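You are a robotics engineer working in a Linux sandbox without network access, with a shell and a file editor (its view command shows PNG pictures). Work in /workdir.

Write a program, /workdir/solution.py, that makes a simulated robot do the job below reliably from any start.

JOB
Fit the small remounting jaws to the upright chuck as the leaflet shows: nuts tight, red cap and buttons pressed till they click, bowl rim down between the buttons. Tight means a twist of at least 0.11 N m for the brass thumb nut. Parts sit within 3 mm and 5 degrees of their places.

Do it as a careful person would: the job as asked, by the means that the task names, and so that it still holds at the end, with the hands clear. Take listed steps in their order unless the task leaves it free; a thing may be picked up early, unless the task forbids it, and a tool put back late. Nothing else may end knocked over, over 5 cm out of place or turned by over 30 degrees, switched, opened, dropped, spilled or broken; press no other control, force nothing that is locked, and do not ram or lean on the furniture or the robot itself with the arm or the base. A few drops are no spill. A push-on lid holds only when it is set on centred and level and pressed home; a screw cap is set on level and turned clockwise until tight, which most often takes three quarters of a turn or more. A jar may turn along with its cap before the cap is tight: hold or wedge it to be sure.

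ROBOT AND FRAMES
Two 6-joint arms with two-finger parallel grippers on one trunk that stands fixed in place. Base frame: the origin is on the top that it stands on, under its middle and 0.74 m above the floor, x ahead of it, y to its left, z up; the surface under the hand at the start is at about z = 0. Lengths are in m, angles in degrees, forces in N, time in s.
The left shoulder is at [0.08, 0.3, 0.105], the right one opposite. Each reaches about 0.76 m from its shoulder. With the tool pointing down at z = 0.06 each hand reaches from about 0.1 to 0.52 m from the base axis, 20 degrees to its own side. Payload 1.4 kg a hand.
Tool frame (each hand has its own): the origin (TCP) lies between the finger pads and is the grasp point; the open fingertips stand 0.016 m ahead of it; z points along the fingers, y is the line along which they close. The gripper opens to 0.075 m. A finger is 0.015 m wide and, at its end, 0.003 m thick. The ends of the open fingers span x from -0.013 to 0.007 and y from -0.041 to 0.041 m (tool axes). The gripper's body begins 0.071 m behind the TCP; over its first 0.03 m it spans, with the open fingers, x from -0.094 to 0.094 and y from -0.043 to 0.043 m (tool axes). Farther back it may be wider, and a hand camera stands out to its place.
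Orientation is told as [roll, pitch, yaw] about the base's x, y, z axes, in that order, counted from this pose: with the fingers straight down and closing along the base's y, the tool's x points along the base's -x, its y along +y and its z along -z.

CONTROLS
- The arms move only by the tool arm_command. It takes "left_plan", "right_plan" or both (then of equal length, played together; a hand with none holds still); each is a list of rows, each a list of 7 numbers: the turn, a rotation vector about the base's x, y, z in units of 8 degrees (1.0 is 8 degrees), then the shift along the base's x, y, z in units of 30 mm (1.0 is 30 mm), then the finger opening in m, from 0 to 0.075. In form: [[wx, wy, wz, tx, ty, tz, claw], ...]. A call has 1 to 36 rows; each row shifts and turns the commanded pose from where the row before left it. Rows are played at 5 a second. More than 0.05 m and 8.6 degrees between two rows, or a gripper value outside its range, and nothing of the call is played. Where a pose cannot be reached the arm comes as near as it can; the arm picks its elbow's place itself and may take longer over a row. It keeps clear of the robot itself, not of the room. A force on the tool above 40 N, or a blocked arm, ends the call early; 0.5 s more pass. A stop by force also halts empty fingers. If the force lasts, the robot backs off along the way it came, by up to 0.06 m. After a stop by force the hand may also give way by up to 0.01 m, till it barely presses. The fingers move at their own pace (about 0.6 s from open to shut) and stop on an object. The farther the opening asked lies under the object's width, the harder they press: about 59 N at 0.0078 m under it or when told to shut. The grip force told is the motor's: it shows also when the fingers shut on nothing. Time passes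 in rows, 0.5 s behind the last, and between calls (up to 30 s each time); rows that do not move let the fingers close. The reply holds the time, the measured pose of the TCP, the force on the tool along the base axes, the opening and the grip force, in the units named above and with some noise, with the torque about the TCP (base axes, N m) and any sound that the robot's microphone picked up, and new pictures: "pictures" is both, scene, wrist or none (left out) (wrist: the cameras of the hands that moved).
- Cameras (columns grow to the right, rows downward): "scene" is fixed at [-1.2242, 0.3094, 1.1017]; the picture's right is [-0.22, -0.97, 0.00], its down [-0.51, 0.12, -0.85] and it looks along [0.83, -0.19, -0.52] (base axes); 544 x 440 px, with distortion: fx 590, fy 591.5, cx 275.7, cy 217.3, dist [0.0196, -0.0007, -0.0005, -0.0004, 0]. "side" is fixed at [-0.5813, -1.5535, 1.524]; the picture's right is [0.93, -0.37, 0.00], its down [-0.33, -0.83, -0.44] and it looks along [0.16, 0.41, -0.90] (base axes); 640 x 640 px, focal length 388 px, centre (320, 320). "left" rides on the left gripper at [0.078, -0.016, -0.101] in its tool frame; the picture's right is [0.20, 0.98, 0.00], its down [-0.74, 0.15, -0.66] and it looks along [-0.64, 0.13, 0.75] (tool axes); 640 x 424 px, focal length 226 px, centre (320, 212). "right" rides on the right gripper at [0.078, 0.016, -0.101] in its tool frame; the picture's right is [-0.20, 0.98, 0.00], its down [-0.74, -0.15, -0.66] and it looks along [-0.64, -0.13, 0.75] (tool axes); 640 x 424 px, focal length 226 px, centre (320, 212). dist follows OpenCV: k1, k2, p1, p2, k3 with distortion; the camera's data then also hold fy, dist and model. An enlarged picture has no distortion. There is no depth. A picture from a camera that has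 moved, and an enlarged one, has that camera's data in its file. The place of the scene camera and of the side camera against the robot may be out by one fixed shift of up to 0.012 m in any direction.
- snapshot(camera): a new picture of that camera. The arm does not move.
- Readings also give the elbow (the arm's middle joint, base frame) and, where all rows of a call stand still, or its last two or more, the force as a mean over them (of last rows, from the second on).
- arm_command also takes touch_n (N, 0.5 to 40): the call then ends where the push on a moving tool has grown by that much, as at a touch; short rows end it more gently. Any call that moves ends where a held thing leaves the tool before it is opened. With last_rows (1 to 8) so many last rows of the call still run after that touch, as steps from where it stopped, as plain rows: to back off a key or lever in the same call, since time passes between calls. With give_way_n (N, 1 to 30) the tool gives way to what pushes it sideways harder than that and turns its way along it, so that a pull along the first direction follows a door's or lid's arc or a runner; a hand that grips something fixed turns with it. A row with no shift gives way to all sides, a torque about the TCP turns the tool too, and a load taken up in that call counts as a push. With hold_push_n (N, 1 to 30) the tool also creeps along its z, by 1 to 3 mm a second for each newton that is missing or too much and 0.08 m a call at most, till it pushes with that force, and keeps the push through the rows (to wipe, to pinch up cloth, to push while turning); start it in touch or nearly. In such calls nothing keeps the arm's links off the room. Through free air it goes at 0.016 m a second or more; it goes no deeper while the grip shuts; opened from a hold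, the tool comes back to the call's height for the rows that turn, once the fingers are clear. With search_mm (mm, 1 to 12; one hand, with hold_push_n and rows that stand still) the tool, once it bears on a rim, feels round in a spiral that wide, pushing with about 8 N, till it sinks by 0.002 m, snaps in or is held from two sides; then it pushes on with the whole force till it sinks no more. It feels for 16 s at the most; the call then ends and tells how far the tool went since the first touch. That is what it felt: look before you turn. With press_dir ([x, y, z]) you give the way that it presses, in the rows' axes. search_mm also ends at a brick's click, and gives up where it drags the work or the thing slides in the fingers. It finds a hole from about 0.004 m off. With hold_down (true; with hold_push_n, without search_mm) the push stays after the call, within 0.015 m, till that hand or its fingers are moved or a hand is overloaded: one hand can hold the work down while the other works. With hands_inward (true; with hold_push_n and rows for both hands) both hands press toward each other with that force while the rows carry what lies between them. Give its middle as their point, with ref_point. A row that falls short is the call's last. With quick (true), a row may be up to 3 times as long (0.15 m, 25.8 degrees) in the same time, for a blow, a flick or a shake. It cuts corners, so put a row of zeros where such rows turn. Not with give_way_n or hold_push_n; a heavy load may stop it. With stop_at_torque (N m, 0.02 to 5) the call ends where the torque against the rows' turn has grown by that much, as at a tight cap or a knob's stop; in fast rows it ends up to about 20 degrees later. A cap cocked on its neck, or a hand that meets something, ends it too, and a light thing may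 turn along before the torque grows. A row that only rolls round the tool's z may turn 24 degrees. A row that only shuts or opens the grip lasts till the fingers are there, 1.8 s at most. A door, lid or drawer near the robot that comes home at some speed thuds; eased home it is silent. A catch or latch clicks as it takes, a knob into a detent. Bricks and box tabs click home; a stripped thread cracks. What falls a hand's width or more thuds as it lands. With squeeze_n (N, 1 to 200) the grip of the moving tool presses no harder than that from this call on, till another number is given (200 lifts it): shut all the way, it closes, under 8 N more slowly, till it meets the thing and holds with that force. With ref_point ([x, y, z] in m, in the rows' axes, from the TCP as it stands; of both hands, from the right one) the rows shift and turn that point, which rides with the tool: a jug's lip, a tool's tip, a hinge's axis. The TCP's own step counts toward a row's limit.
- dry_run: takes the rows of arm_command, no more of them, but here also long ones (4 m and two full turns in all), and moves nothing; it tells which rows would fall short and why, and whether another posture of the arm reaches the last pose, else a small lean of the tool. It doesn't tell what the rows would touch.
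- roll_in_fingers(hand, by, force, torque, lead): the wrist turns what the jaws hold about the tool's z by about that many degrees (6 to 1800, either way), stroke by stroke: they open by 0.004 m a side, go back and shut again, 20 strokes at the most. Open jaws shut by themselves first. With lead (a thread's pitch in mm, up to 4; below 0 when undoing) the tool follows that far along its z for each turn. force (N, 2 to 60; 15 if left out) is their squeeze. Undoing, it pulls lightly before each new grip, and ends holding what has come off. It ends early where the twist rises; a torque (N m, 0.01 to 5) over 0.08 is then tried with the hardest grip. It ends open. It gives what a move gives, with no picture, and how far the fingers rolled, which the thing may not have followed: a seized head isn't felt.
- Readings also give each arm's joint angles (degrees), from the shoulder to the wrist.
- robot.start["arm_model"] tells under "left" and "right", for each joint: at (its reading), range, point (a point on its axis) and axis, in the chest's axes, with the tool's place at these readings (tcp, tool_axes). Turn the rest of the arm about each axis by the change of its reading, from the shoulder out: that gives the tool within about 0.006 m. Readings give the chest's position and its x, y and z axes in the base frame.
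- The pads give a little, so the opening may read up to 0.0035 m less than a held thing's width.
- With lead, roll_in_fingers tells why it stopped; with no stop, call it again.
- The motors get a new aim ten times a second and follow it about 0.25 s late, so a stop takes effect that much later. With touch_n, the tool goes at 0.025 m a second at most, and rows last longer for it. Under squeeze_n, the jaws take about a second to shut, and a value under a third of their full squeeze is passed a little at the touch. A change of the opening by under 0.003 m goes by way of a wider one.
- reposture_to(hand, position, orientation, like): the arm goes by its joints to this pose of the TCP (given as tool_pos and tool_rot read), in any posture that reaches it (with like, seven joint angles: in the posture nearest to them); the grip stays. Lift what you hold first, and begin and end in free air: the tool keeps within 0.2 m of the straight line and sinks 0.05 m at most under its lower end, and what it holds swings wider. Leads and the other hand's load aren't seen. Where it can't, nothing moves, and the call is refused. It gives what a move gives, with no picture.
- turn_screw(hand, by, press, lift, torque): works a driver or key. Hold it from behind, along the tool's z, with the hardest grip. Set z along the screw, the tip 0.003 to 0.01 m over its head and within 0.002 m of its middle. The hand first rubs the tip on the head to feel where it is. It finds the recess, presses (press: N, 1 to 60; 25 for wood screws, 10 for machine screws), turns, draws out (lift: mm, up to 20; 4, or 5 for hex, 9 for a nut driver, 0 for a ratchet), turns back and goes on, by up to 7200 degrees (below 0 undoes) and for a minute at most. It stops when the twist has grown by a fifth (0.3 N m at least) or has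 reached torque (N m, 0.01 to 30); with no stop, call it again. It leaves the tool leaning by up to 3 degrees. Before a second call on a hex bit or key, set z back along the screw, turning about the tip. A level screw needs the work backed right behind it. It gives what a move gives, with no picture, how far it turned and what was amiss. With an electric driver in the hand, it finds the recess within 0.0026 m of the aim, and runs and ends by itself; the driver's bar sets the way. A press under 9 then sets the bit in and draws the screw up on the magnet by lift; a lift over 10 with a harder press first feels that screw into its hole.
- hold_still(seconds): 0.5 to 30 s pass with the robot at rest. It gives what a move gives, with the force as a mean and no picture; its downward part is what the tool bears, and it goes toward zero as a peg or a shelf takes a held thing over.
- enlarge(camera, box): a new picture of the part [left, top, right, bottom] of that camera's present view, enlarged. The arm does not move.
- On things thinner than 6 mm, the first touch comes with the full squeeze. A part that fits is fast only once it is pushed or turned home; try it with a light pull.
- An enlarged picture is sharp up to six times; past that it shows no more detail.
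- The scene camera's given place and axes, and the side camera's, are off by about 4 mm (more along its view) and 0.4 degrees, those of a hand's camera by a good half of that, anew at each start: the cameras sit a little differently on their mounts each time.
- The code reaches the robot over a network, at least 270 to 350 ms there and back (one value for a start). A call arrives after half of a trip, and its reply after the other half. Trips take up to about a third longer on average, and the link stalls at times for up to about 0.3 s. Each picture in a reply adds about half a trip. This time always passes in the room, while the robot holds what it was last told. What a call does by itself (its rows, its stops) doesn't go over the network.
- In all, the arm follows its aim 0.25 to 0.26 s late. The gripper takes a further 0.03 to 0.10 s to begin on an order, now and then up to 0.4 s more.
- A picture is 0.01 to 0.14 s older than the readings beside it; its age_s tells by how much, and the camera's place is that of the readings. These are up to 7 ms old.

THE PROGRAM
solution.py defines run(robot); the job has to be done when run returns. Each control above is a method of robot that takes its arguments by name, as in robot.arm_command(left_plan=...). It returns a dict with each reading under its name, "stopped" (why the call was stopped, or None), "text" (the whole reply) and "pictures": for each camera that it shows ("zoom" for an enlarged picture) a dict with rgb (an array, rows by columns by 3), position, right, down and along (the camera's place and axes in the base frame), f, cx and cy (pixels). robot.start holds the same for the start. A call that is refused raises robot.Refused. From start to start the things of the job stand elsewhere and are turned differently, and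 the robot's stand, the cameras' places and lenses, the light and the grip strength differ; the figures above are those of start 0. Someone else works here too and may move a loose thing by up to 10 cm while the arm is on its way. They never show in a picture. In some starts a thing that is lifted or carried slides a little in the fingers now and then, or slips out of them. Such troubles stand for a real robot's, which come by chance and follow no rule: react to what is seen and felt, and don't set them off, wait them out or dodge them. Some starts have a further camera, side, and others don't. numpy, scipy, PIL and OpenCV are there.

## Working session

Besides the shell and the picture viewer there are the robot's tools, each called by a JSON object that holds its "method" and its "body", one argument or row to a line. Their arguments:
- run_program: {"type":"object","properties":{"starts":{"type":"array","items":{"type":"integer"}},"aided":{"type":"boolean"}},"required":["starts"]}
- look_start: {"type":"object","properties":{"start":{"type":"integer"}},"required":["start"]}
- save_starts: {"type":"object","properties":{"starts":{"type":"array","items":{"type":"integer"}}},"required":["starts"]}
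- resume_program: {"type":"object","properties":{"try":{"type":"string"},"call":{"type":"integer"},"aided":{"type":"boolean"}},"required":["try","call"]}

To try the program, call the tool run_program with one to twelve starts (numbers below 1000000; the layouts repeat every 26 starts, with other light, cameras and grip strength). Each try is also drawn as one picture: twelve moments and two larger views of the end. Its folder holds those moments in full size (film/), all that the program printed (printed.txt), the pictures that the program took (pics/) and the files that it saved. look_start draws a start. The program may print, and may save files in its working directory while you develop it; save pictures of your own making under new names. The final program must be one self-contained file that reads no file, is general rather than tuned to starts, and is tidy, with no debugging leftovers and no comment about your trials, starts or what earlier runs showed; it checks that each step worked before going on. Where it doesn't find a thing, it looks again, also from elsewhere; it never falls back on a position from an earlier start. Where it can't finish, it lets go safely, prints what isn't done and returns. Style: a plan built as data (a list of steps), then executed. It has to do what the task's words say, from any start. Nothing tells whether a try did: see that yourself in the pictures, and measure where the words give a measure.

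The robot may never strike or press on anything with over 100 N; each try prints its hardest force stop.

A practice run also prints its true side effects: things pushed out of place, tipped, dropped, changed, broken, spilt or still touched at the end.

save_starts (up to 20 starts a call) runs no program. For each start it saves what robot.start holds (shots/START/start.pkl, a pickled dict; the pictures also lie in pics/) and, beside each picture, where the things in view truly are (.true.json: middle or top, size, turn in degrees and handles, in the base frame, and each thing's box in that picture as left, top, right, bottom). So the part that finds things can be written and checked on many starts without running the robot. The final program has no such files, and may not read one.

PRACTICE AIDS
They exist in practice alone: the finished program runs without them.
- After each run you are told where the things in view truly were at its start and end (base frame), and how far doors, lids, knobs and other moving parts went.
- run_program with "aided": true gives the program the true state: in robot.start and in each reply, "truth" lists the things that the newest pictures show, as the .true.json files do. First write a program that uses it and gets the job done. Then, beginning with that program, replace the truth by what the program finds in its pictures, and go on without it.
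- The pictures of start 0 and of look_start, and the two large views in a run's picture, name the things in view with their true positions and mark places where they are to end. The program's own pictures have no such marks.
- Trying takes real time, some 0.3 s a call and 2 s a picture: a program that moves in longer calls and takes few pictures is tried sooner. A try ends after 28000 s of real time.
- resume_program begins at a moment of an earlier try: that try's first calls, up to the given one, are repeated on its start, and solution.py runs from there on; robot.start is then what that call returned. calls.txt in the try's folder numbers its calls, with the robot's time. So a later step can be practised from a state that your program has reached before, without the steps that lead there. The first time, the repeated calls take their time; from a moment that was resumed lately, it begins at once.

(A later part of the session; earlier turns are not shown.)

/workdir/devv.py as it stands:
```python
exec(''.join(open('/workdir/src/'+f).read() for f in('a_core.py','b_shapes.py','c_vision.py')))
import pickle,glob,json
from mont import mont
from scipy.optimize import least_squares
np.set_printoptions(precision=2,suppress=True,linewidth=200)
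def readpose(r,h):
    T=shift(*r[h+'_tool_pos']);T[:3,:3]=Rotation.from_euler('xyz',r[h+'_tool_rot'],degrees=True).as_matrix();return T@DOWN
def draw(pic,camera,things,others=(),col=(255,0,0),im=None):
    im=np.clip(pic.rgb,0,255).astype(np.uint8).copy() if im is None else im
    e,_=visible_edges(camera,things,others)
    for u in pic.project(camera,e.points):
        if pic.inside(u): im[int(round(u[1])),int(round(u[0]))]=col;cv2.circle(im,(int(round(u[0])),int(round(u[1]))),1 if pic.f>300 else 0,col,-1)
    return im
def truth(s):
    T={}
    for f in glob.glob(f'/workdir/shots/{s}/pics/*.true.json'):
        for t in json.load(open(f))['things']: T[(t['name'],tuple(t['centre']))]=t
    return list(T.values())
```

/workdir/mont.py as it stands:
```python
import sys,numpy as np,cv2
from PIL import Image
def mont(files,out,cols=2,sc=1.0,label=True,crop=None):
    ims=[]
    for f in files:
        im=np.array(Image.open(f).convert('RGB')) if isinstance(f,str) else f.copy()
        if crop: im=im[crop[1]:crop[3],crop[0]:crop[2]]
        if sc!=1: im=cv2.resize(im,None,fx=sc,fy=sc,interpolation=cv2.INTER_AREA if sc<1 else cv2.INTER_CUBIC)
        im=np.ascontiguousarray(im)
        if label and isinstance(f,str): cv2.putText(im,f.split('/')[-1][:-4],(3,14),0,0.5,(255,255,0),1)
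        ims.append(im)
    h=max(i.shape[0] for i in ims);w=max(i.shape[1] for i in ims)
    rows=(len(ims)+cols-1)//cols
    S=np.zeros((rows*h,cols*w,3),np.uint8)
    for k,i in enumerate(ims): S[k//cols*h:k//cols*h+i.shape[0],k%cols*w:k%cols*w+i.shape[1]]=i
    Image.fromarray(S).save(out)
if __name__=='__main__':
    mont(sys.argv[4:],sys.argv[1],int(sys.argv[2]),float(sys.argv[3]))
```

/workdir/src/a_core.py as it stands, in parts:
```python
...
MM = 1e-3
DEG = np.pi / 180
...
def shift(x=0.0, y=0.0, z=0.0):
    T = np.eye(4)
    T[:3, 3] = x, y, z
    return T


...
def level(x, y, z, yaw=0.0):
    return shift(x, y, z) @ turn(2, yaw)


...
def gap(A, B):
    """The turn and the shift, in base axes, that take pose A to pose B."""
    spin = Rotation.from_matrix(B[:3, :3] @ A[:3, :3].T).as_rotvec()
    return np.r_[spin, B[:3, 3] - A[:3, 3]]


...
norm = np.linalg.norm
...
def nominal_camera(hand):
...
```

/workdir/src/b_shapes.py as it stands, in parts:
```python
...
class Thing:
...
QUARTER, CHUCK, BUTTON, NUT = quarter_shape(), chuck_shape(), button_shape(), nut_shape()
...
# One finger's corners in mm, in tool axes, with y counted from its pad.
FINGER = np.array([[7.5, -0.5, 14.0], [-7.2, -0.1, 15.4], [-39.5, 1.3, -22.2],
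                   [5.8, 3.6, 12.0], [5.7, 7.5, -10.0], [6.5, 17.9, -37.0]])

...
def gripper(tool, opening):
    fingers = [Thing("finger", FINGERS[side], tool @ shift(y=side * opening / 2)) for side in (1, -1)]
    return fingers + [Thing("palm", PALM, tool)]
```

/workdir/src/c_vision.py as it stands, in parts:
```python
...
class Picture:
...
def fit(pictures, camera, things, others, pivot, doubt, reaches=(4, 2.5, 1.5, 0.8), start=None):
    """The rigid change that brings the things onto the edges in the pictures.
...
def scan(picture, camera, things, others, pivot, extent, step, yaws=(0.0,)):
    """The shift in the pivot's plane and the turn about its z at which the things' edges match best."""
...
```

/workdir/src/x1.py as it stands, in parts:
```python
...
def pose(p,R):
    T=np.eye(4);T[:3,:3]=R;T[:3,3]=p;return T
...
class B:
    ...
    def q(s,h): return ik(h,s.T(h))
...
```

View /workdir/runs/008_start3/film.png

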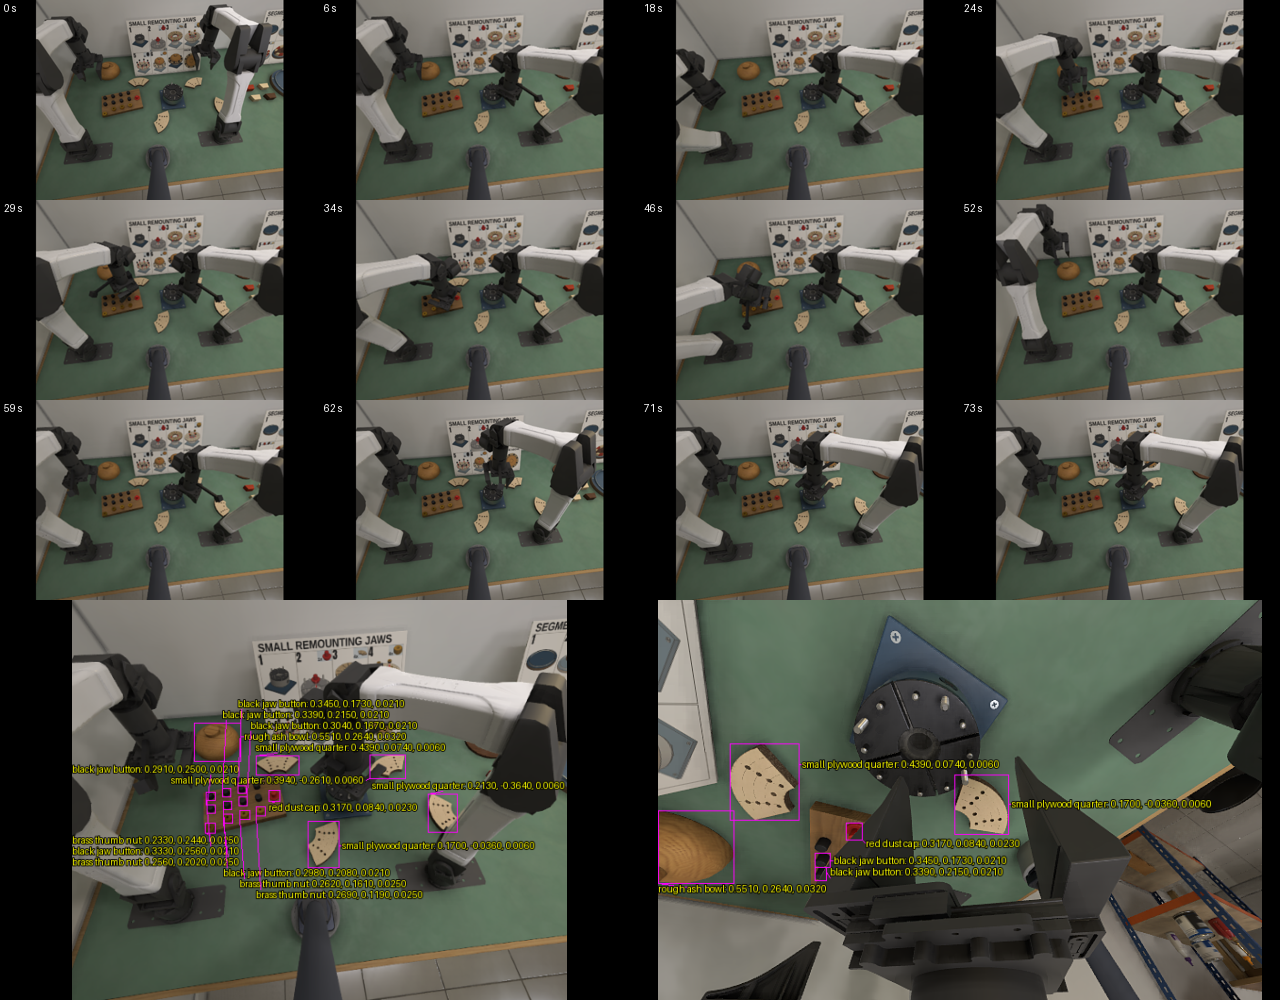

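```bash
cd /workdir; cat k1.py; cat dev.py; cat lay.py; ls v | head -80; cat shots/3/pics/000_scene.true.json | head -c 2500; cat runs/008_start3/calls.txt | head -20
```

```text
from dev import *
R0=np.diag([-1.,1,-1])
def rpy(a): return Rot.from_euler('xyz',a,degrees=True).as_matrix()@R0
def poe(m,q):
    T=np.eye(4)
    for i in range(7):
        if i==2: continue
        a=np.array(m['axis'][i]);a/=np.linalg.norm(a);p=np.array(m['point'][i]);E=np.eye(4);E[:3,:3]=Rot.from_rotvec(a*np.radians(q[i]-m['at'][i])).as_matrix();E[:3,3]=p-E[:3,:3]@p;T=T@E
    M=np.eye(4);M[:3,:3]=np.array(m['tool_axes']).T;M[:3,3]=m['tcp'];return T@M,T
L=pickle.load(open('runs/005_start3/log.pkl','rb'));st=pickle.load(open('shots/3/start.pkl','rb'));m=st['arm_model']['right']
for l in L[:30:3]:
    r=l[4]
    if 'right_tool_pos' not in r: continue
    T,_=poe(m,r['right_joint angles']);print((T[:3,3]+[0,0,.105]-r['right_tool_pos'])*1000,Rot.from_matrix(T[:3,:3]@rpy(r['right_tool_rot']).T).as_rotvec(degrees=True))
    c=r['pictures'].get('right')
    if c is not None:
        Tt=np.eye(4);Tt[:3,:3]=rpy(r['right_tool_rot']);Tt[:3,3]=r['right_tool_pos'];X=np.linalg.inv(Tt)@camT(c);print('   cam',X[:3,3],X[:3,2],X[:3,0])
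# canonical: at q=(0,0,0,90,90,90,0)
for s in (0,3,16,7):
  st=pickle.load(open(f'shots/{s}/start.pkl','rb'))
  for h in('left','right'):
    m=st['arm_model'][h];q0=[0,0,0,90,90,90,0];T=np.eye(4);out=[]
    for i in range(7):
        if i==2: continue
        a=np.array(m['axis'][i]);a/=np.linalg.norm(a);p=np.array(m['point'][i]);out.append((T[:3,:3]@p+T[:3,3]).round(4).tolist()+(T[:3,:3]@a).round(3).tolist())
        E=np.eye(4);E[:3,:3]=Rot.from_rotvec(a*np.radians(q0[i]-m['at'][i])).as_matrix();E[:3,3]=p-E[:3,:3]@p;T=T@E
    M,_=poe(m,q0)
    if s in(0,16): print(s,h,out,M[:3,3],M[:3,:3].ravel())
    Tt=np.eye(4);Tt[:3,:3]=rpy(st[h+'_tool_rot']);Tt[:3,3]=st[h+'_tool_pos'];X=np.linalg.inv(Tt)@camT(st['pictures'][h]);print('   cam',X[:3,3],X[:3,2],X[:3,0])
import json,numpy as np,cv2,glob,pickle
from PIL import Image
from scipy.spatial.transform import Rotation as Rot
from scipy.optimize import least_squares
from scipy import ndimage as ndi
np.set_printoptions(precision=4,suppress=True,linewidth=200)
def loadpic(f):
    c=json.load(open(f[:-4]+'.json')); c['rgb']=np.array(Image.open(f).convert('RGB'))
    for k in('position','right','down','along'): c[k]=np.array(c[k])
    return c
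def camT(c):
    R=np.array([c['right'],c['down'],c['along']]).T; u,_,vt=np.linalg.svd(R)
    T=np.eye(4);T[:3,:3]=u@vt;T[:3,3]=c['position'];return T
def se3(x):
    T=np.eye(4);T[:3,:3]=Rot.from_rotvec(x[:3]).as_matrix();T[:3,3]=x[3:6];return T
def proj(c,T,P):
    q=(np.asarray(P)-T[:3,3])@T[:3,:3]
    return np.stack([c['cx']-.5+c['f']*q[...,0]/q[...,2],c['cy']-.5+c['f']*q[...,1]/q[...,2]],-1)
def back(c,T,uv,z):
    uv=np.asarray(uv,float);d=np.stack([(uv[...,0]+.5-c['cx'])/c['f'],(uv[...,1]+.5-c['cy'])/c['f'],np.ones(uv.shape[:-1])],-1)@T[:3,:3].T
    return T[:3,3]+d*((z-T[2,3])/d[...,2])[...,None]
def edges(img,uv,n,rng,sign,step=0.5):
    s=np.arange(-rng,rng+1e-6,step)
    pts=uv[:,None]+n[:,None]*s[None,:,None]
    v=ndi.map_coordinates(img,[pts[...,1],pts[...,0]],order=1,mode='nearest')
    g=ndi.gaussian_filter1d(v,1.5,axis=1,order=1)/step
    g=np.where(np.asarray(sign)[:,None]==0,abs(g),g*np.asarray(sign)[:,None])
    k=np.clip(g.argmax(1),1,len(s)-2);i=np.arange(len(k))
    a,b,c=g[i,k-1],g[i,k],g[i,k+1]
    off=s[k]+step*np.clip(.5*(a-c)/np.minimum(a-2*b+c,-1e-9),-1,1)
    return off,b
import json,glob,numpy as np,pickle
for s in range(26):
    T={}
    for f in glob.glob(f'shots/{s}/pics/*.true.json'):
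        for t in json.load(open(f))['things']:
            T[(t['name'],tuple(t['centre']))]=t
    st=pickle.load(open(f'shots/{s}/start.pkl','rb'))
    print(s,list(st['pictures']),np.round(st['pictures']['scene']['position'],2), st['left_tool_pos'],st['right_tool_pos'])
    names=sorted(set(k[0] for k in T))
    for n in names:
        print('   ',n,[(t['centre'][0],t['centre'][1],t['yaw']) for k,t in T.items() if k[0]==n][:4 if 'quart' in n else 2], sum(k[0]==n for k in T))
a.png
b.png
c.png
chuckT.pkl
{"time_s": 0.0, "things": [{"name": "small plywood quarter", "centre": [0.213, -0.364, 0.006], "size": [0.129, 0.068, 0.012], "yaw": 2.0, "tilt": 0, "foot_top_z": [0.0, 0.012], "box": [391, 213, 412, 250]}, {"name": "small plywood quarter", "centre": [0.17, -0.036, 0.006], "size": [0.129, 0.068, 0.012], "yaw": 151.0, "tilt": 0, "foot_top_z": [0.0, 0.012], "box": [259, 243, 293, 294]}, {"name": "small plywood quarter", "centre": [0.394, -0.261, 0.006], "size": [0.129, 0.068, 0.012], "yaw": -69.0, "tilt": 0, "foot_top_z": [0.0, 0.012], "box": [326, 170, 366, 196]}, {"name": "small plywood quarter", "centre": [0.439, 0.074, 0.006], "size": [0.129, 0.068, 0.012], "yaw": -90.0, "tilt": 0, "foot_top_z": [0.0, 0.012], "box": [202, 171, 249, 192]}, {"name": "rough ash bowl", "centre": [0.551, 0.264, 0.032], "size": [0.14, 0.14, 0.063], "yaw": -109.0, "tilt": 0, "foot_top_z": [0.0, 0.063], "box": [143, 135, 185, 177]}, {"name": "red dust cap", "centre": [0.317, 0.084, 0.023], "size": [0.03, 0.03, 0.025], "yaw": -81.0, "tilt": 0, "foot_top_z": [0.01, 0.035], "box": [216, 209, 228, 221]}, {"name": "brass thumb nut", "centre": [0.233, 0.244, 0.025], "size": [0.022, 0.022, 0.014], "yaw": -127.0, "tilt": 0, "foot_top_z": [0.018, 0.032], "box": [146, 245, 157, 256]}, {"name": "black jaw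 button", "centre": [0.291, 0.25, 0.021], "size": [0.018, 0.018, 0.026], "yaw": -81.0, "tilt": 0, "foot_top_z": [0.008, 0.034], "box": [148, 225, 157, 234]}, {"name": "black jaw button", "centre": [0.333, 0.256, 0.021], "size": [0.018, 0.018, 0.026], "yaw": -81.0, "tilt": 0, "foot_top_z": [0.008, 0.034], "box": [147, 211, 157, 220]}, {"name": "brass thumb nut", "centre": [0.256, 0.202, 0.025], "size": [0.022, 0.022, 0.014], "yaw": -81.0, "tilt": 0, "foot_top_z": [0.018, 0.032], "box": [166, 235, 176, 245]}, {"name": "black jaw button", "centre": [0.298, 0.208, 0.021], "size": [0.018, 0.018, 0.026], "yaw": -81.0, "tilt": 0, "foot_top_z": [0.008, 0.034], "box": [166, 221, 175, 230]}, {"name": "black jaw button", "centre": [0.339, 0.215, 0.021], "size": [0.018, 0.018, 0.026], "yaw": -81.0, "tilt": 0, "foot_top_z": [0.008, 0.034], "box": [165, 207, 174, 216]}, {"name": "brass thumb nut", "centre": [0.262, 0.161, 0.025], "size": [0.022, 0.022, 0.014], "yaw": -81.0, "tilt": 0, "foot_top_z": [0.018, 0.032], "box": [184, 231, 195, 241]}, {"name": "black jaw button", "centre": [0.304, 0.167, 0.021], "size": [0.018, 0.018, 0.026], "yaw": -81.0, "tilt": 0, "foot_top_z": [0.008, 0.034], "box": [183, 21 2.5 s arm_command
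2 3.1 s enlarge
3 5.0 s arm_command
4 5.5 s enlarge
5 7.4 s arm_command
6 7.9 s enlarge
7 9.8 s arm_command
8 10.3 s enlarge
9 13.2 s arm_command
10 13.7 s enlarge
11 15.6 s arm_command
12 16.1 s enlarge
13 17.9 s arm_command
14 18.5 s enlarge
15 20.3 s arm_command
16 20.9 s enlarge
17 23.7 s arm_command
18 24.3 s enlarge
19 24.8 s enlarge
20 25.4 s enlarge
```

```bash
cd /workdir; ls -l --time-style=full-iso runs/007_*/solution.py runs/007_*/log.pkl runs/007_*/film.png | awk '{print $7,$9}'; tail -25 runs/005_start3/solution.py; cat runs/005_start3/solution.py | head -50; python3 -c "
import pickle
L=pickle.load(open('runs/005_start3/log.pkl','rb'))
print(len(L))
for l in L: print(l[:4] if len(str(l[:4]))<150 else l[:2], list(l[4].get('pictures',{})))
" | head -70
```

```text
00:00:00.000000000 runs/007_start11/film.png
08:08:34.604762753 runs/007_start11/log.pkl
08:08:17.801711790 runs/007_start11/solution.py
00:00:00.000000000 runs/007_start14/film.png
08:08:55.732761804 runs/007_start14/log.pkl
08:08:42.669369985 runs/007_start14/solution.py
00:00:00.000000000 runs/007_start16/film.png
08:08:37.504762623 runs/007_start16/log.pkl
08:08:18.747574869 runs/007_start16/solution.py
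00:00:00.000000000 runs/007_start2/film.png
08:08:59.236761647 runs/007_start2/log.pkl
08:08:45.234556979 runs/007_start2/solution.py
00:00:00.000000000 runs/007_start23/film.png
08:08:32.160762863 runs/007_start23/log.pkl
08:08:16.678535201 runs/007_start23/solution.py
00:00:00.000000000 runs/007_start9/film.png
08:08:31.340762900 runs/007_start9/log.pkl
08:08:17.210939299 runs/007_start9/solution.py
        LOG.append((tag+'z',s.h,s.p.copy(),s.R.copy(),r))
def run(robot):
    import os; print(os.getcwd(), os.cpu_count())
    a=A(robot,'right')
    C=np.array([0.31,-0.11,0.06])
    a.go([0.36,-0.25,0.14],rpy([0,0,0]))
    print(a.last['text'])
    for i in range(3): a.go(a.p,still=1)
    for i,(yaw,pit,off,z) in enumerate([(0,0,0.02,0.13),(45,0,0.03,0.12),(100,0,0.03,0.12),(140,0,0.02,0.12),(40,-15,0.03,0.15),(-30,0,0.03,0.12),(-65,0,0.02,0.12),(0,20,0.07,0.12)]):
        d=np.array([np.cos(np.radians(yaw)),np.sin(np.radians(yaw)),0])
        p=C+d*off;p[2]=z
        a.go(p,rpy([0,pit,yaw]),tag='chuck%d'%i,pictures='wrist')
        a.zoom(C,130,'chuck%d'%i)
    Q=np.array([0.394,-0.261,0.012])
    for i,(yaw,pit,off,z) in enumerate([(0,0,0.02,0.12),(20,0,0.02,0.06),(-60,0,0.02,0.06),(0,20,0.06,0.07)]):
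        d=np.array([np.cos(np.radians(yaw)),np.sin(np.radians(yaw)),0])
        p=Q+d*off;p[2]=z
        a.go(p,rpy([0,pit,yaw]),tag='q%d'%i,pictures='wrist')
        a.zoom(Q,130,'q%d'%i)
    a.go([0.33,-0.3,0.08],rpy([0,0,0]))
    for ax in range(3):
        for k in [1,1,1,1,1,1,-1,-1,-1,-1,-1,-1,-1,-1]:
            p=a.p.copy();p[ax]+=k*0.001
            a.go(p,still=0,tag='step%d'%ax)
    pickle.dump(LOG,open('log.pkl','wb'))
import numpy as np, pickle, time
from scipy.spatial.transform import Rotation as Rot
R0=np.diag([-1.,1,-1])
def rpy(a): return Rot.from_euler('xyz',a,degrees=True).as_matrix()@R0
def torpy(R): return Rot.from_matrix(R@R0.T).as_euler('xyz',degrees=True)
LOG=[]
class A:
    def __init__(s,robot,h):
        s.r=robot;s.h=h;s.last=robot.start;s.p=np.array(s.last[h+'_tool_pos']);s.R=rpy(s.last[h+'_tool_rot']);s.g=0.075
    def rows(s,p,R,g,step=0.03,n=None):
        d=np.array(p)-s.p; w=Rot.from_matrix(R@s.R.T).as_rotvec(degrees=True)
        n=n or int(max(1,np.ceil(np.linalg.norm(d)/step),np.ceil(np.linalg.norm(w)/8)))
        s.p=np.array(p,float);s.R=R;s.g=g
        return [list(w/n/8)+list(d/n/0.03)+[g]]*n
    def go(s,p,R=None,g=None,still=1,n=None,tag='',**k):
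        R=s.R if R is None else R; g=s.g if g is None else g
        rows=s.rows(p,R,g,n=n)+[[0]*6+[g]]*still
        t=time.time()
        r=s.r.arm_command(**{s.h+'_plan':[[float(x) for x in q] for q in rows]},**k); s.last=r
        e=np.array(r[s.h+'_tool_pos'])-s.p; er=Rot.from_matrix(rpy(r[s.h+'_tool_rot'])@s.R.T).as_rotvec(degrees=True)
        print(tag,'t',r['t'],'real %.1f'%(time.time()-t),'cmd',np.round(s.p,4),'err',np.round(e*1000,1),np.round(er,1),'F',r[s.h+'_force'],'j',r[s.h+'_joint angles'],r['stopped'])
        LOG.append((tag,s.h,s.p.copy(),s.R.copy(),r))
        return r
    def zoom(s,P,half,tag=''):
        c=s.last['pictures'][s.h]; d=np.array(P)-c['position']; z=d@c['along']
        u=c['cx']+c['f']*(d@c['right'])/z; v=c['cy']+c['f']*(d@c['down'])/z
        hx=half;hy=half*424/640
        u=min(max(u,hx),640-hx);v=min(max(v,hy),424-hy)
        t=time.time()
        r=s.r.enlarge(camera=s.h,box=[int(u-hx),int(v-hy),int(u+hx),int(v+hy)])
        print('zoom real %.1f'%(time.time()-t),r['text'])
        LOG.append((tag+'z',s.h,s.p.copy(),s.R.copy(),r))
def run(robot):
    import os; print(os.getcwd(), os.cpu_count())
    a=A(robot,'right')
    C=np.array([0.31,-0.11,0.06])
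    a.go([0.36,-0.25,0.14],rpy([0,0,0]))
    print(a.last['text'])
    for i in range(3): a.go(a.p,still=1)
    for i,(yaw,pit,off,z) in enumerate([(0,0,0.02,0.13),(45,0,0.03,0.12),(100,0,0.03,0.12),(140,0,0.02,0.12),(40,-15,0.03,0.15),(-30,0,0.03,0.12),(-65,0,0.02,0.12),(0,20,0.07,0.12)]):
        d=np.array([np.cos(np.radians(yaw)),np.sin(np.radians(yaw)),0])
        p=C+d*off;p[2]=z
        a.go(p,rpy([0,pit,yaw]),tag='chuck%d'%i,pictures='wrist')
        a.zoom(C,130,'chuck%d'%i)
    Q=np.array([0.394,-0.261,0.012])
    for i,(yaw,pit,off,z) in enumerate([(0,0,0.02,0.12),(20,0,0.02,0.06),(-60,0,0.02,0.06),(0,20,0.06,0.07)]):
        d=np.array([np.cos(np.radians(yaw)),np.sin(np.radians(yaw)),0])
        p=Q+d*off;p[2]=z
        a.go(p,rpy([0,pit,yaw]),tag='q%d'%i,pictures='wrist')
        a.zoom(Q,130,'q%d'%i)
71
('', 'right', array([ 0.36, -0.25,  0.14]), array([[-1.,  0.,  0.],
       [ 0.,  1.,  0.],
       [ 0.,  0., -1.]])) []
('', 'right', array([ 0.36, -0.25,  0.14]), array([[-1.,  0.,  0.],
       [ 0.,  1.,  0.],
       [ 0.,  0., -1.]])) []
('', 'right', array([ 0.36, -0.25,  0.14]), array([[-1.,  0.,  0.],
       [ 0.,  1.,  0.],
       [ 0.,  0., -1.]])) []
('', 'right', array([ 0.36, -0.25,  0.14]), array([[-1.,  0.,  0.],
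       [ 0.,  1.,  0.],
       [ 0.,  0., -1.]])) []
('chuck0', 'right', array([ 0.33, -0.11,  0.13]), array([[-1.,  0.,  0.],
       [ 0.,  1.,  0.],
       [ 0.,  0., -1.]])) ['right']
('chuck0z', 'right', array([ 0.33, -0.11,  0.13]), array([[-1.,  0.,  0.],
       [ 0.,  1.,  0.],
       [ 0.,  0., -1.]])) ['zoom']
('chuck1', 'right') ['right']
('chuck1z', 'right') ['zoom']
('chuck2', 'right') ['right']
('chuck2z', 'right') ['zoom']
('chuck3', 'right') ['right']
('chuck3z', 'right') ['zoom']
('chuck4', 'right') ['right']
('chuck4z', 'right') ['zoom']
('chuck5', 'right') ['right']
('chuck5z', 'right') ['zoom']
('chuck6', 'right') ['right']
('chuck6z', 'right') ['zoom']
('chuck7', 'right') ['right']
('chuck7z', 'right') ['zoom']
('q0', 'right', array([ 0.414, -0.261,  0.12 ]), array([[-1.,  0.,  0.],
       [ 0.,  1.,  0.],
       [ 0.,  0., -1.]])) ['right']
('q0z', 'right', array([ 0.414, -0.261,  0.12 ]), array([[-1.,  0.,  0.],
       [ 0.,  1.,  0.],
       [ 0.,  0., -1.]])) ['zoom']
('q1', 'right') ['right']
('q1z', 'right') ['zoom']
('q2', 'right') ['right']
('q2z', 'right') ['zoom']
('q3', 'right') ['right']
('q3z', 'right') ['zoom']
('', 'right', array([ 0.33, -0.3 ,  0.08]), array([[-1.,  0.,  0.],
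       [ 0.,  1.,  0.],
       [ 0.,  0., -1.]])) []
('step0', 'right', array([ 0.331, -0.3  ,  0.08 ]), array([[-1.,  0.,  0.],
       [ 0.,  1.,  0.],
       [ 0.,  0., -1.]])) []
('step0', 'right', array([ 0.332, -0.3  ,  0.08 ]), array([[-1.,  0.,  0.],
       [ 0.,  1.,  0.],
       [ 0.,  0., -1.]])) []
('step0', 'right', array([ 0.333, -0.3  ,  0.08 ]), array([[-1.,  0.,  0.],
       [ 0.,  1.,  0.],
       [ 0.,  0., -1.]])) []
('step0', 'right', array([ 0.334, -0.3  ,  0.08 ]), array([[-1.,  0.,  0.],
       [ 0.,  1.,  0.],
       [ 0.,  0., -1.]])) []
('step0', 'right', array([ 0.335, -0.3  ,  0.08 ]), array([[-1.,  0.,  0.],
       [ 0.,  1.,  0.],
       [ 0.,  0., -1.]])) []
('step0', 'right', array([ 0.336, -0.3  ,  0.08 ]), array([[-1.,  0.,  0.],
       [ 0.,  1.,  0.],
       [ 0.,  0., -1.]])) []
('step0', 'right', array([ 0.335, -0.3  ,  0.08 ]), array([[-1.,  0.,  0.],
       [ 0.,  1.,  0.],
       [ 0.,  0., -1.]])) []
('step0', 'right', array([ 0.334, -0.3  ,  0.08 ]), array([[-1.,  0.,  0.],
```

```bash
cd /workdir; tail -32 runs/006_start3/solution.py; python3 -c "
import pickle
L=pickle.load(open('runs/008_start3/log.pkl','rb'))
r=L[9][2]
print(r['text']); print(r.keys()); print({k:v for k,v in r['pictures']['left'].items() if k!='rgb'})
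"
```

```text
        return s.last
    def goq(s,qs,still=1,**k):
        q0={h:ik(h,s.cmd[h]) for h in qs}
        n=1
        for h in qs:
            for n_ in range(n,36):
                Ts=[fk(h,q0[h]+(qs[h]-q0[h])*i/n_) for i in range(n_+1)]
                if all(np.linalg.norm(a[:3,3]-b[:3,3])<.04 and Rot.from_matrix(a[:3,:3]@b[:3,:3].T).magnitude()<np.radians(8.2) for a,b in zip(Ts,Ts[1:])): break
            n=n_
        return s.play({h:[fk(h,q0[h]+(qs[h]-q0[h])*min(1,i/n)) for i in range(1,n+1+still)] for h in qs},**k)
def run(robot):
    b=B(robot);D=[]
    for h in H: print(np.degrees(b.q(h)-toq(h,b.last[h+'_joint angles'])))
    print(robot.dry_run(right_plan=[[0,0,0,-1,0,0,.075]])['text'])
    for h in H:
        b.last=robot.reposture_to(hand=h,position=[.33,.25*(1 if h=='left' else -1),.14],orientation=[0,0,0]);b.cmd[h]=pose([.33,.25*(1 if h=='left' else -1),.14],R0)
    print(b.last['text'])
    q0={h:ik(h,b.cmd[h]) for h in H}
    def rec(tag):
        D.append((tag,{h:(np.degrees(ik(h,b.cmd[h])-q0[h]),np.degrees(b.q(h)-q0[h]),b.last[h+'_force'],b.last[h+'_moment']) for h in H}))
    rec('0')
    sg=np.array([1,1,-1,1,1,1])
    for a in [-2,-1.6,-1.2,-.8,-.4,0,.4,.8,1.2,1.6,2,1.7,1.4,1.1,.8,.5,.2,-.1,-.4,-.7,-1]:
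        b.goq({h:q0[h]+np.radians(a)*sg for h in H},still=0);rec('tri')
    rng=np.random.default_rng(0)
    for amp in ([1.2,-1.05,.9,-.8,.7,-.6,.5,-.4,.3,-.2,0],list(np.repeat([1.2,-1.0,.85,-.7,.6,-.5,.4,-.3,0],2))):
        for k in range(4):
            b.goq({h:q0[h]+np.radians(rng.uniform(-3,3,6)) for h in H},still=0)
            b.goq({h:q0[h] for h in H},still=0);rec('plain')
            b.play({h:[fk(h,q0[h]+np.radians(a)*sg) for a in amp] for h in H});rec('dith')
    b.last=robot.hold_still(seconds=10);rec('still')
    pickle.dump(D,open('log.pkl','wb'))
t: 28.5
left_tool_pos: [0.2998, 0.1707, 0.0807]
left_tool_rot: [-0.6, 0.4, -59.2]
left_force: [1.2, 0.1, 0.7]
left_mean force: [1.71, -0.89, 0.56]
left_moment: [0.0, 0.08, 0.05]
left_opening: 0.0743
left_finger_force: 0.1
left_joint angles: [32.3, 9.9, 0.0, 104.0, 66.7, 89.6, -26.9]
left_elbow: [0.1177, 0.2653, 0.3639]
right_tool_pos: [0.2196, -0.2001, 0.0818]
right_tool_rot: [0.4, 0.6, 49.7]
right_force: [0.5, 0.1, -0.3]
right_mean force: [0.16, -0.19, 0.17]
right_moment: [0.01, 0.03, -0.01]
right_opening: 0.0
right_finger_force: 39.3
right_joint angles: [35.2, -7.6, 0.0, 121.7, 66.6, 89.8, -14.5]
right_elbow: [0.0463, -0.3066, 0.3693]
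left joints allow a turn about the tool's z of: [90.0, -150.0]
chest position: [-0.0001, -0.0001, 0.1051]
chest axes: [[1.0, 0.0, 0.0], [0.0, 1.0, 0.0], [0.0, 0.0, 1.0]]
head pan, tilt: [-6.6, 56.9]
dict_keys(['stopped', 'text', 't', 'left_tool_pos', 'left_tool_rot', 'left_force', 'left_mean force', 'left_moment', 'left_opening', 'left_finger_force', 'left_joint angles', 'left_elbow', 'right_tool_pos', 'right_tool_rot', 'right_force', 'right_mean force', 'right_moment', 'right_opening', 'right_finger_force', 'right_joint angles', 'right_elbow', "left joints allow a turn about the tool's z of", 'chest position', 'chest axes', 'head pan, tilt', 'pictures'])
{'position': array([0.246 , 0.2299, 0.1806]), 'right': array([ 0.7371,  0.6757, -0.0104]), 'down': array([ 0.5182, -0.5553,  0.6505]), 'along': array([ 0.4338, -0.4849, -0.7595]), 'f': 226.5, 'cx': 320.0, 'cy': 212.0, 'age_s': 0.084}
```

```bash
cd /workdir; python3 - <<'E'
import re
s=open('src/b_shapes.py').read()
s=s.replace("""FINGER = np.array([[7.5, -0.5, 14.0], [-7.2, -0.1, 15.4], [-39.5, 1.3, -22.2],
                   [5.8, 3.6, 12.0], [5.7, 7.5, -10.0], [6.5, 17.9, -37.0]])""","""FINGER = np.array([[8.08, -0.75, 13.26], [-6.45, -0.13, 15.23], [-39.03, 1.36, -22.45],
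                   [6.31, 3.69, 11.55], [6.26, 7.53, -10.46], [7.03, 17.98, -37.45]])""")
open('src/b_shapes.py','w').write(s)
E
cat > t1.py <<'E'
from devv import *
L=pickle.load(open('runs/005_start3/log.pkl','rb'))
V=[(L[i][0],L[i][4],L[i+1][4]['pictures']['zoom']) for i in range(len(L)-1) if L[i+1][0].endswith('z')]
ims=[]
C=level(.298,-.102,.074,1*DEG)
def qpose(c,yaw): return level(c[0],c[1],0,(yaw+90)*DEG)@shift(-.058)
Qs=[Thing('q',QUARTER,qpose(t['centre'],t['yaw'])) for t in truth(3) if 'quarter' in t['name']]
mount=nominal_camera('right');mount[:3,3]+=np.array([1.4,1.4,-3.3])*MM
for tag,r,z in V:
    T=readpose(r,'right');cam=T@mount;P=[Picture(r['pictures']['right']),Picture(z)]
    G=gripper(T,r['right_opening'])
    if tag.startswith('chuck'): th=Thing('c',CHUCK,C)
    else: th=min(Qs,key=lambda q:norm((q.pose@shift(.058))[:2,3]-[.394,-.261]))
    s,x=scan(P[0],cam,[th],G,th.pose,.02,.002,np.arange(-6,7,3)*DEG)
    F=fit(P,cam,[th],G,th.pose,np.r_[[3*DEG]*3,.01,.01,.008],start=x,reaches=(4,4,2.5,1.5,.8,.6))
    d=gap(th.pose,F.change@th.pose)
    print(tag,'%.2f'%s,x[2]/DEG,x[3:5]/MM,'q %.2f'%F.quality,F.count,d[:3]/DEG,d[3:]/MM,np.sqrt(np.diag(F.spread))/np.r_[[DEG]*3,[MM]*3])
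    ims.append(draw(P[1],cam,[Thing('',th.shape,F.change@th.pose)],G))
mont(ims[:4]+ims[8:10],'v/a.png',2)
E
python3 t1.py
```

```text
chuck0 0.56 0.0 [0. 0.] q 0.76 190 [ 2.05 -1.48 -0.25] [ 0.01  0.44 -2.4 ] [0.19 0.16 0.07 0.05 0.04 0.13]
chuck1 0.58 0.0 [-2.  0.] q 0.75 190 [ 1.82 -1.22 -0.18] [-1.09  0.75 -3.14] [0.16 0.15 0.06 0.04 0.04 0.11]
chuck2 0.58 0.0 [-2.  2.] q 0.74 184 [ 2.18 -1.27 -0.18] [-1.71  2.52 -1.56] [0.14 0.17 0.07 0.04 0.05 0.11]
chuck3 0.51 0.0 [-2.  2.] q 0.67 162 [ 2.88 -0.42 -0.28] [-1.65  3.89 -1.8 ] [0.21 0.18 0.08 0.05 0.05 0.15]
chuck4 0.59 0.0 [2. 0.] q 0.77 179 [ 1.96 -1.56 -0.41] [ 2.28  0.61 -0.9 ] [0.14 0.13 0.07 0.06 0.05 0.13]
chuck5 0.56 0.0 [ 0. -2.] q 0.77 179 [ 1.81 -1.5  -0.59] [ 0.26 -1.89 -1.96] [0.16 0.14 0.06 0.04 0.04 0.13]
chuck6 0.59 0.0 [ 0. -2.] q 0.64 160 [ 0.57 -1.8  -0.57] [ 0.47 -1.76 -1.72] [0.16 0.22 0.08 0.04 0.05 0.14]
chuck7 0.55 0.0 [-2. -2.] q 0.57 136 [ 1.63 -1.7  -0.43] [-1.03 -3.15 -3.94] [0.23 0.19 0.07 0.04 0.05 0.21]
q0 0.88 0.0 [ 6. -2.] q 1.00 182 [ 0.09 -2.63  0.81] [ 6.18 -0.92 -1.45] [0.2  0.27 0.08 0.12 0.1  0.44]
q1 0.84 3.0 [ 2. -2.] q 1.00 182 [ 0.37 -2.4   1.24] [ 3.15  0.97 -2.28] [0.14 0.18 0.09 0.13 0.09 0.31]
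q2 0.84 0.0 [ 2. -2.] q 0.99 175 [-0.02 -2.34  0.71] [ 2.51 -1.61 -0.17] [0.17 0.23 0.06 0.05 0.11 0.25]
q3 0.87 0.0 [0. 2.] q 0.99 180 [ 0.41 -2.03  1.11] [ 0.18  0.5  -6.42] [0.24 0.4  0.06 0.08 0.09 0.4 ]
```

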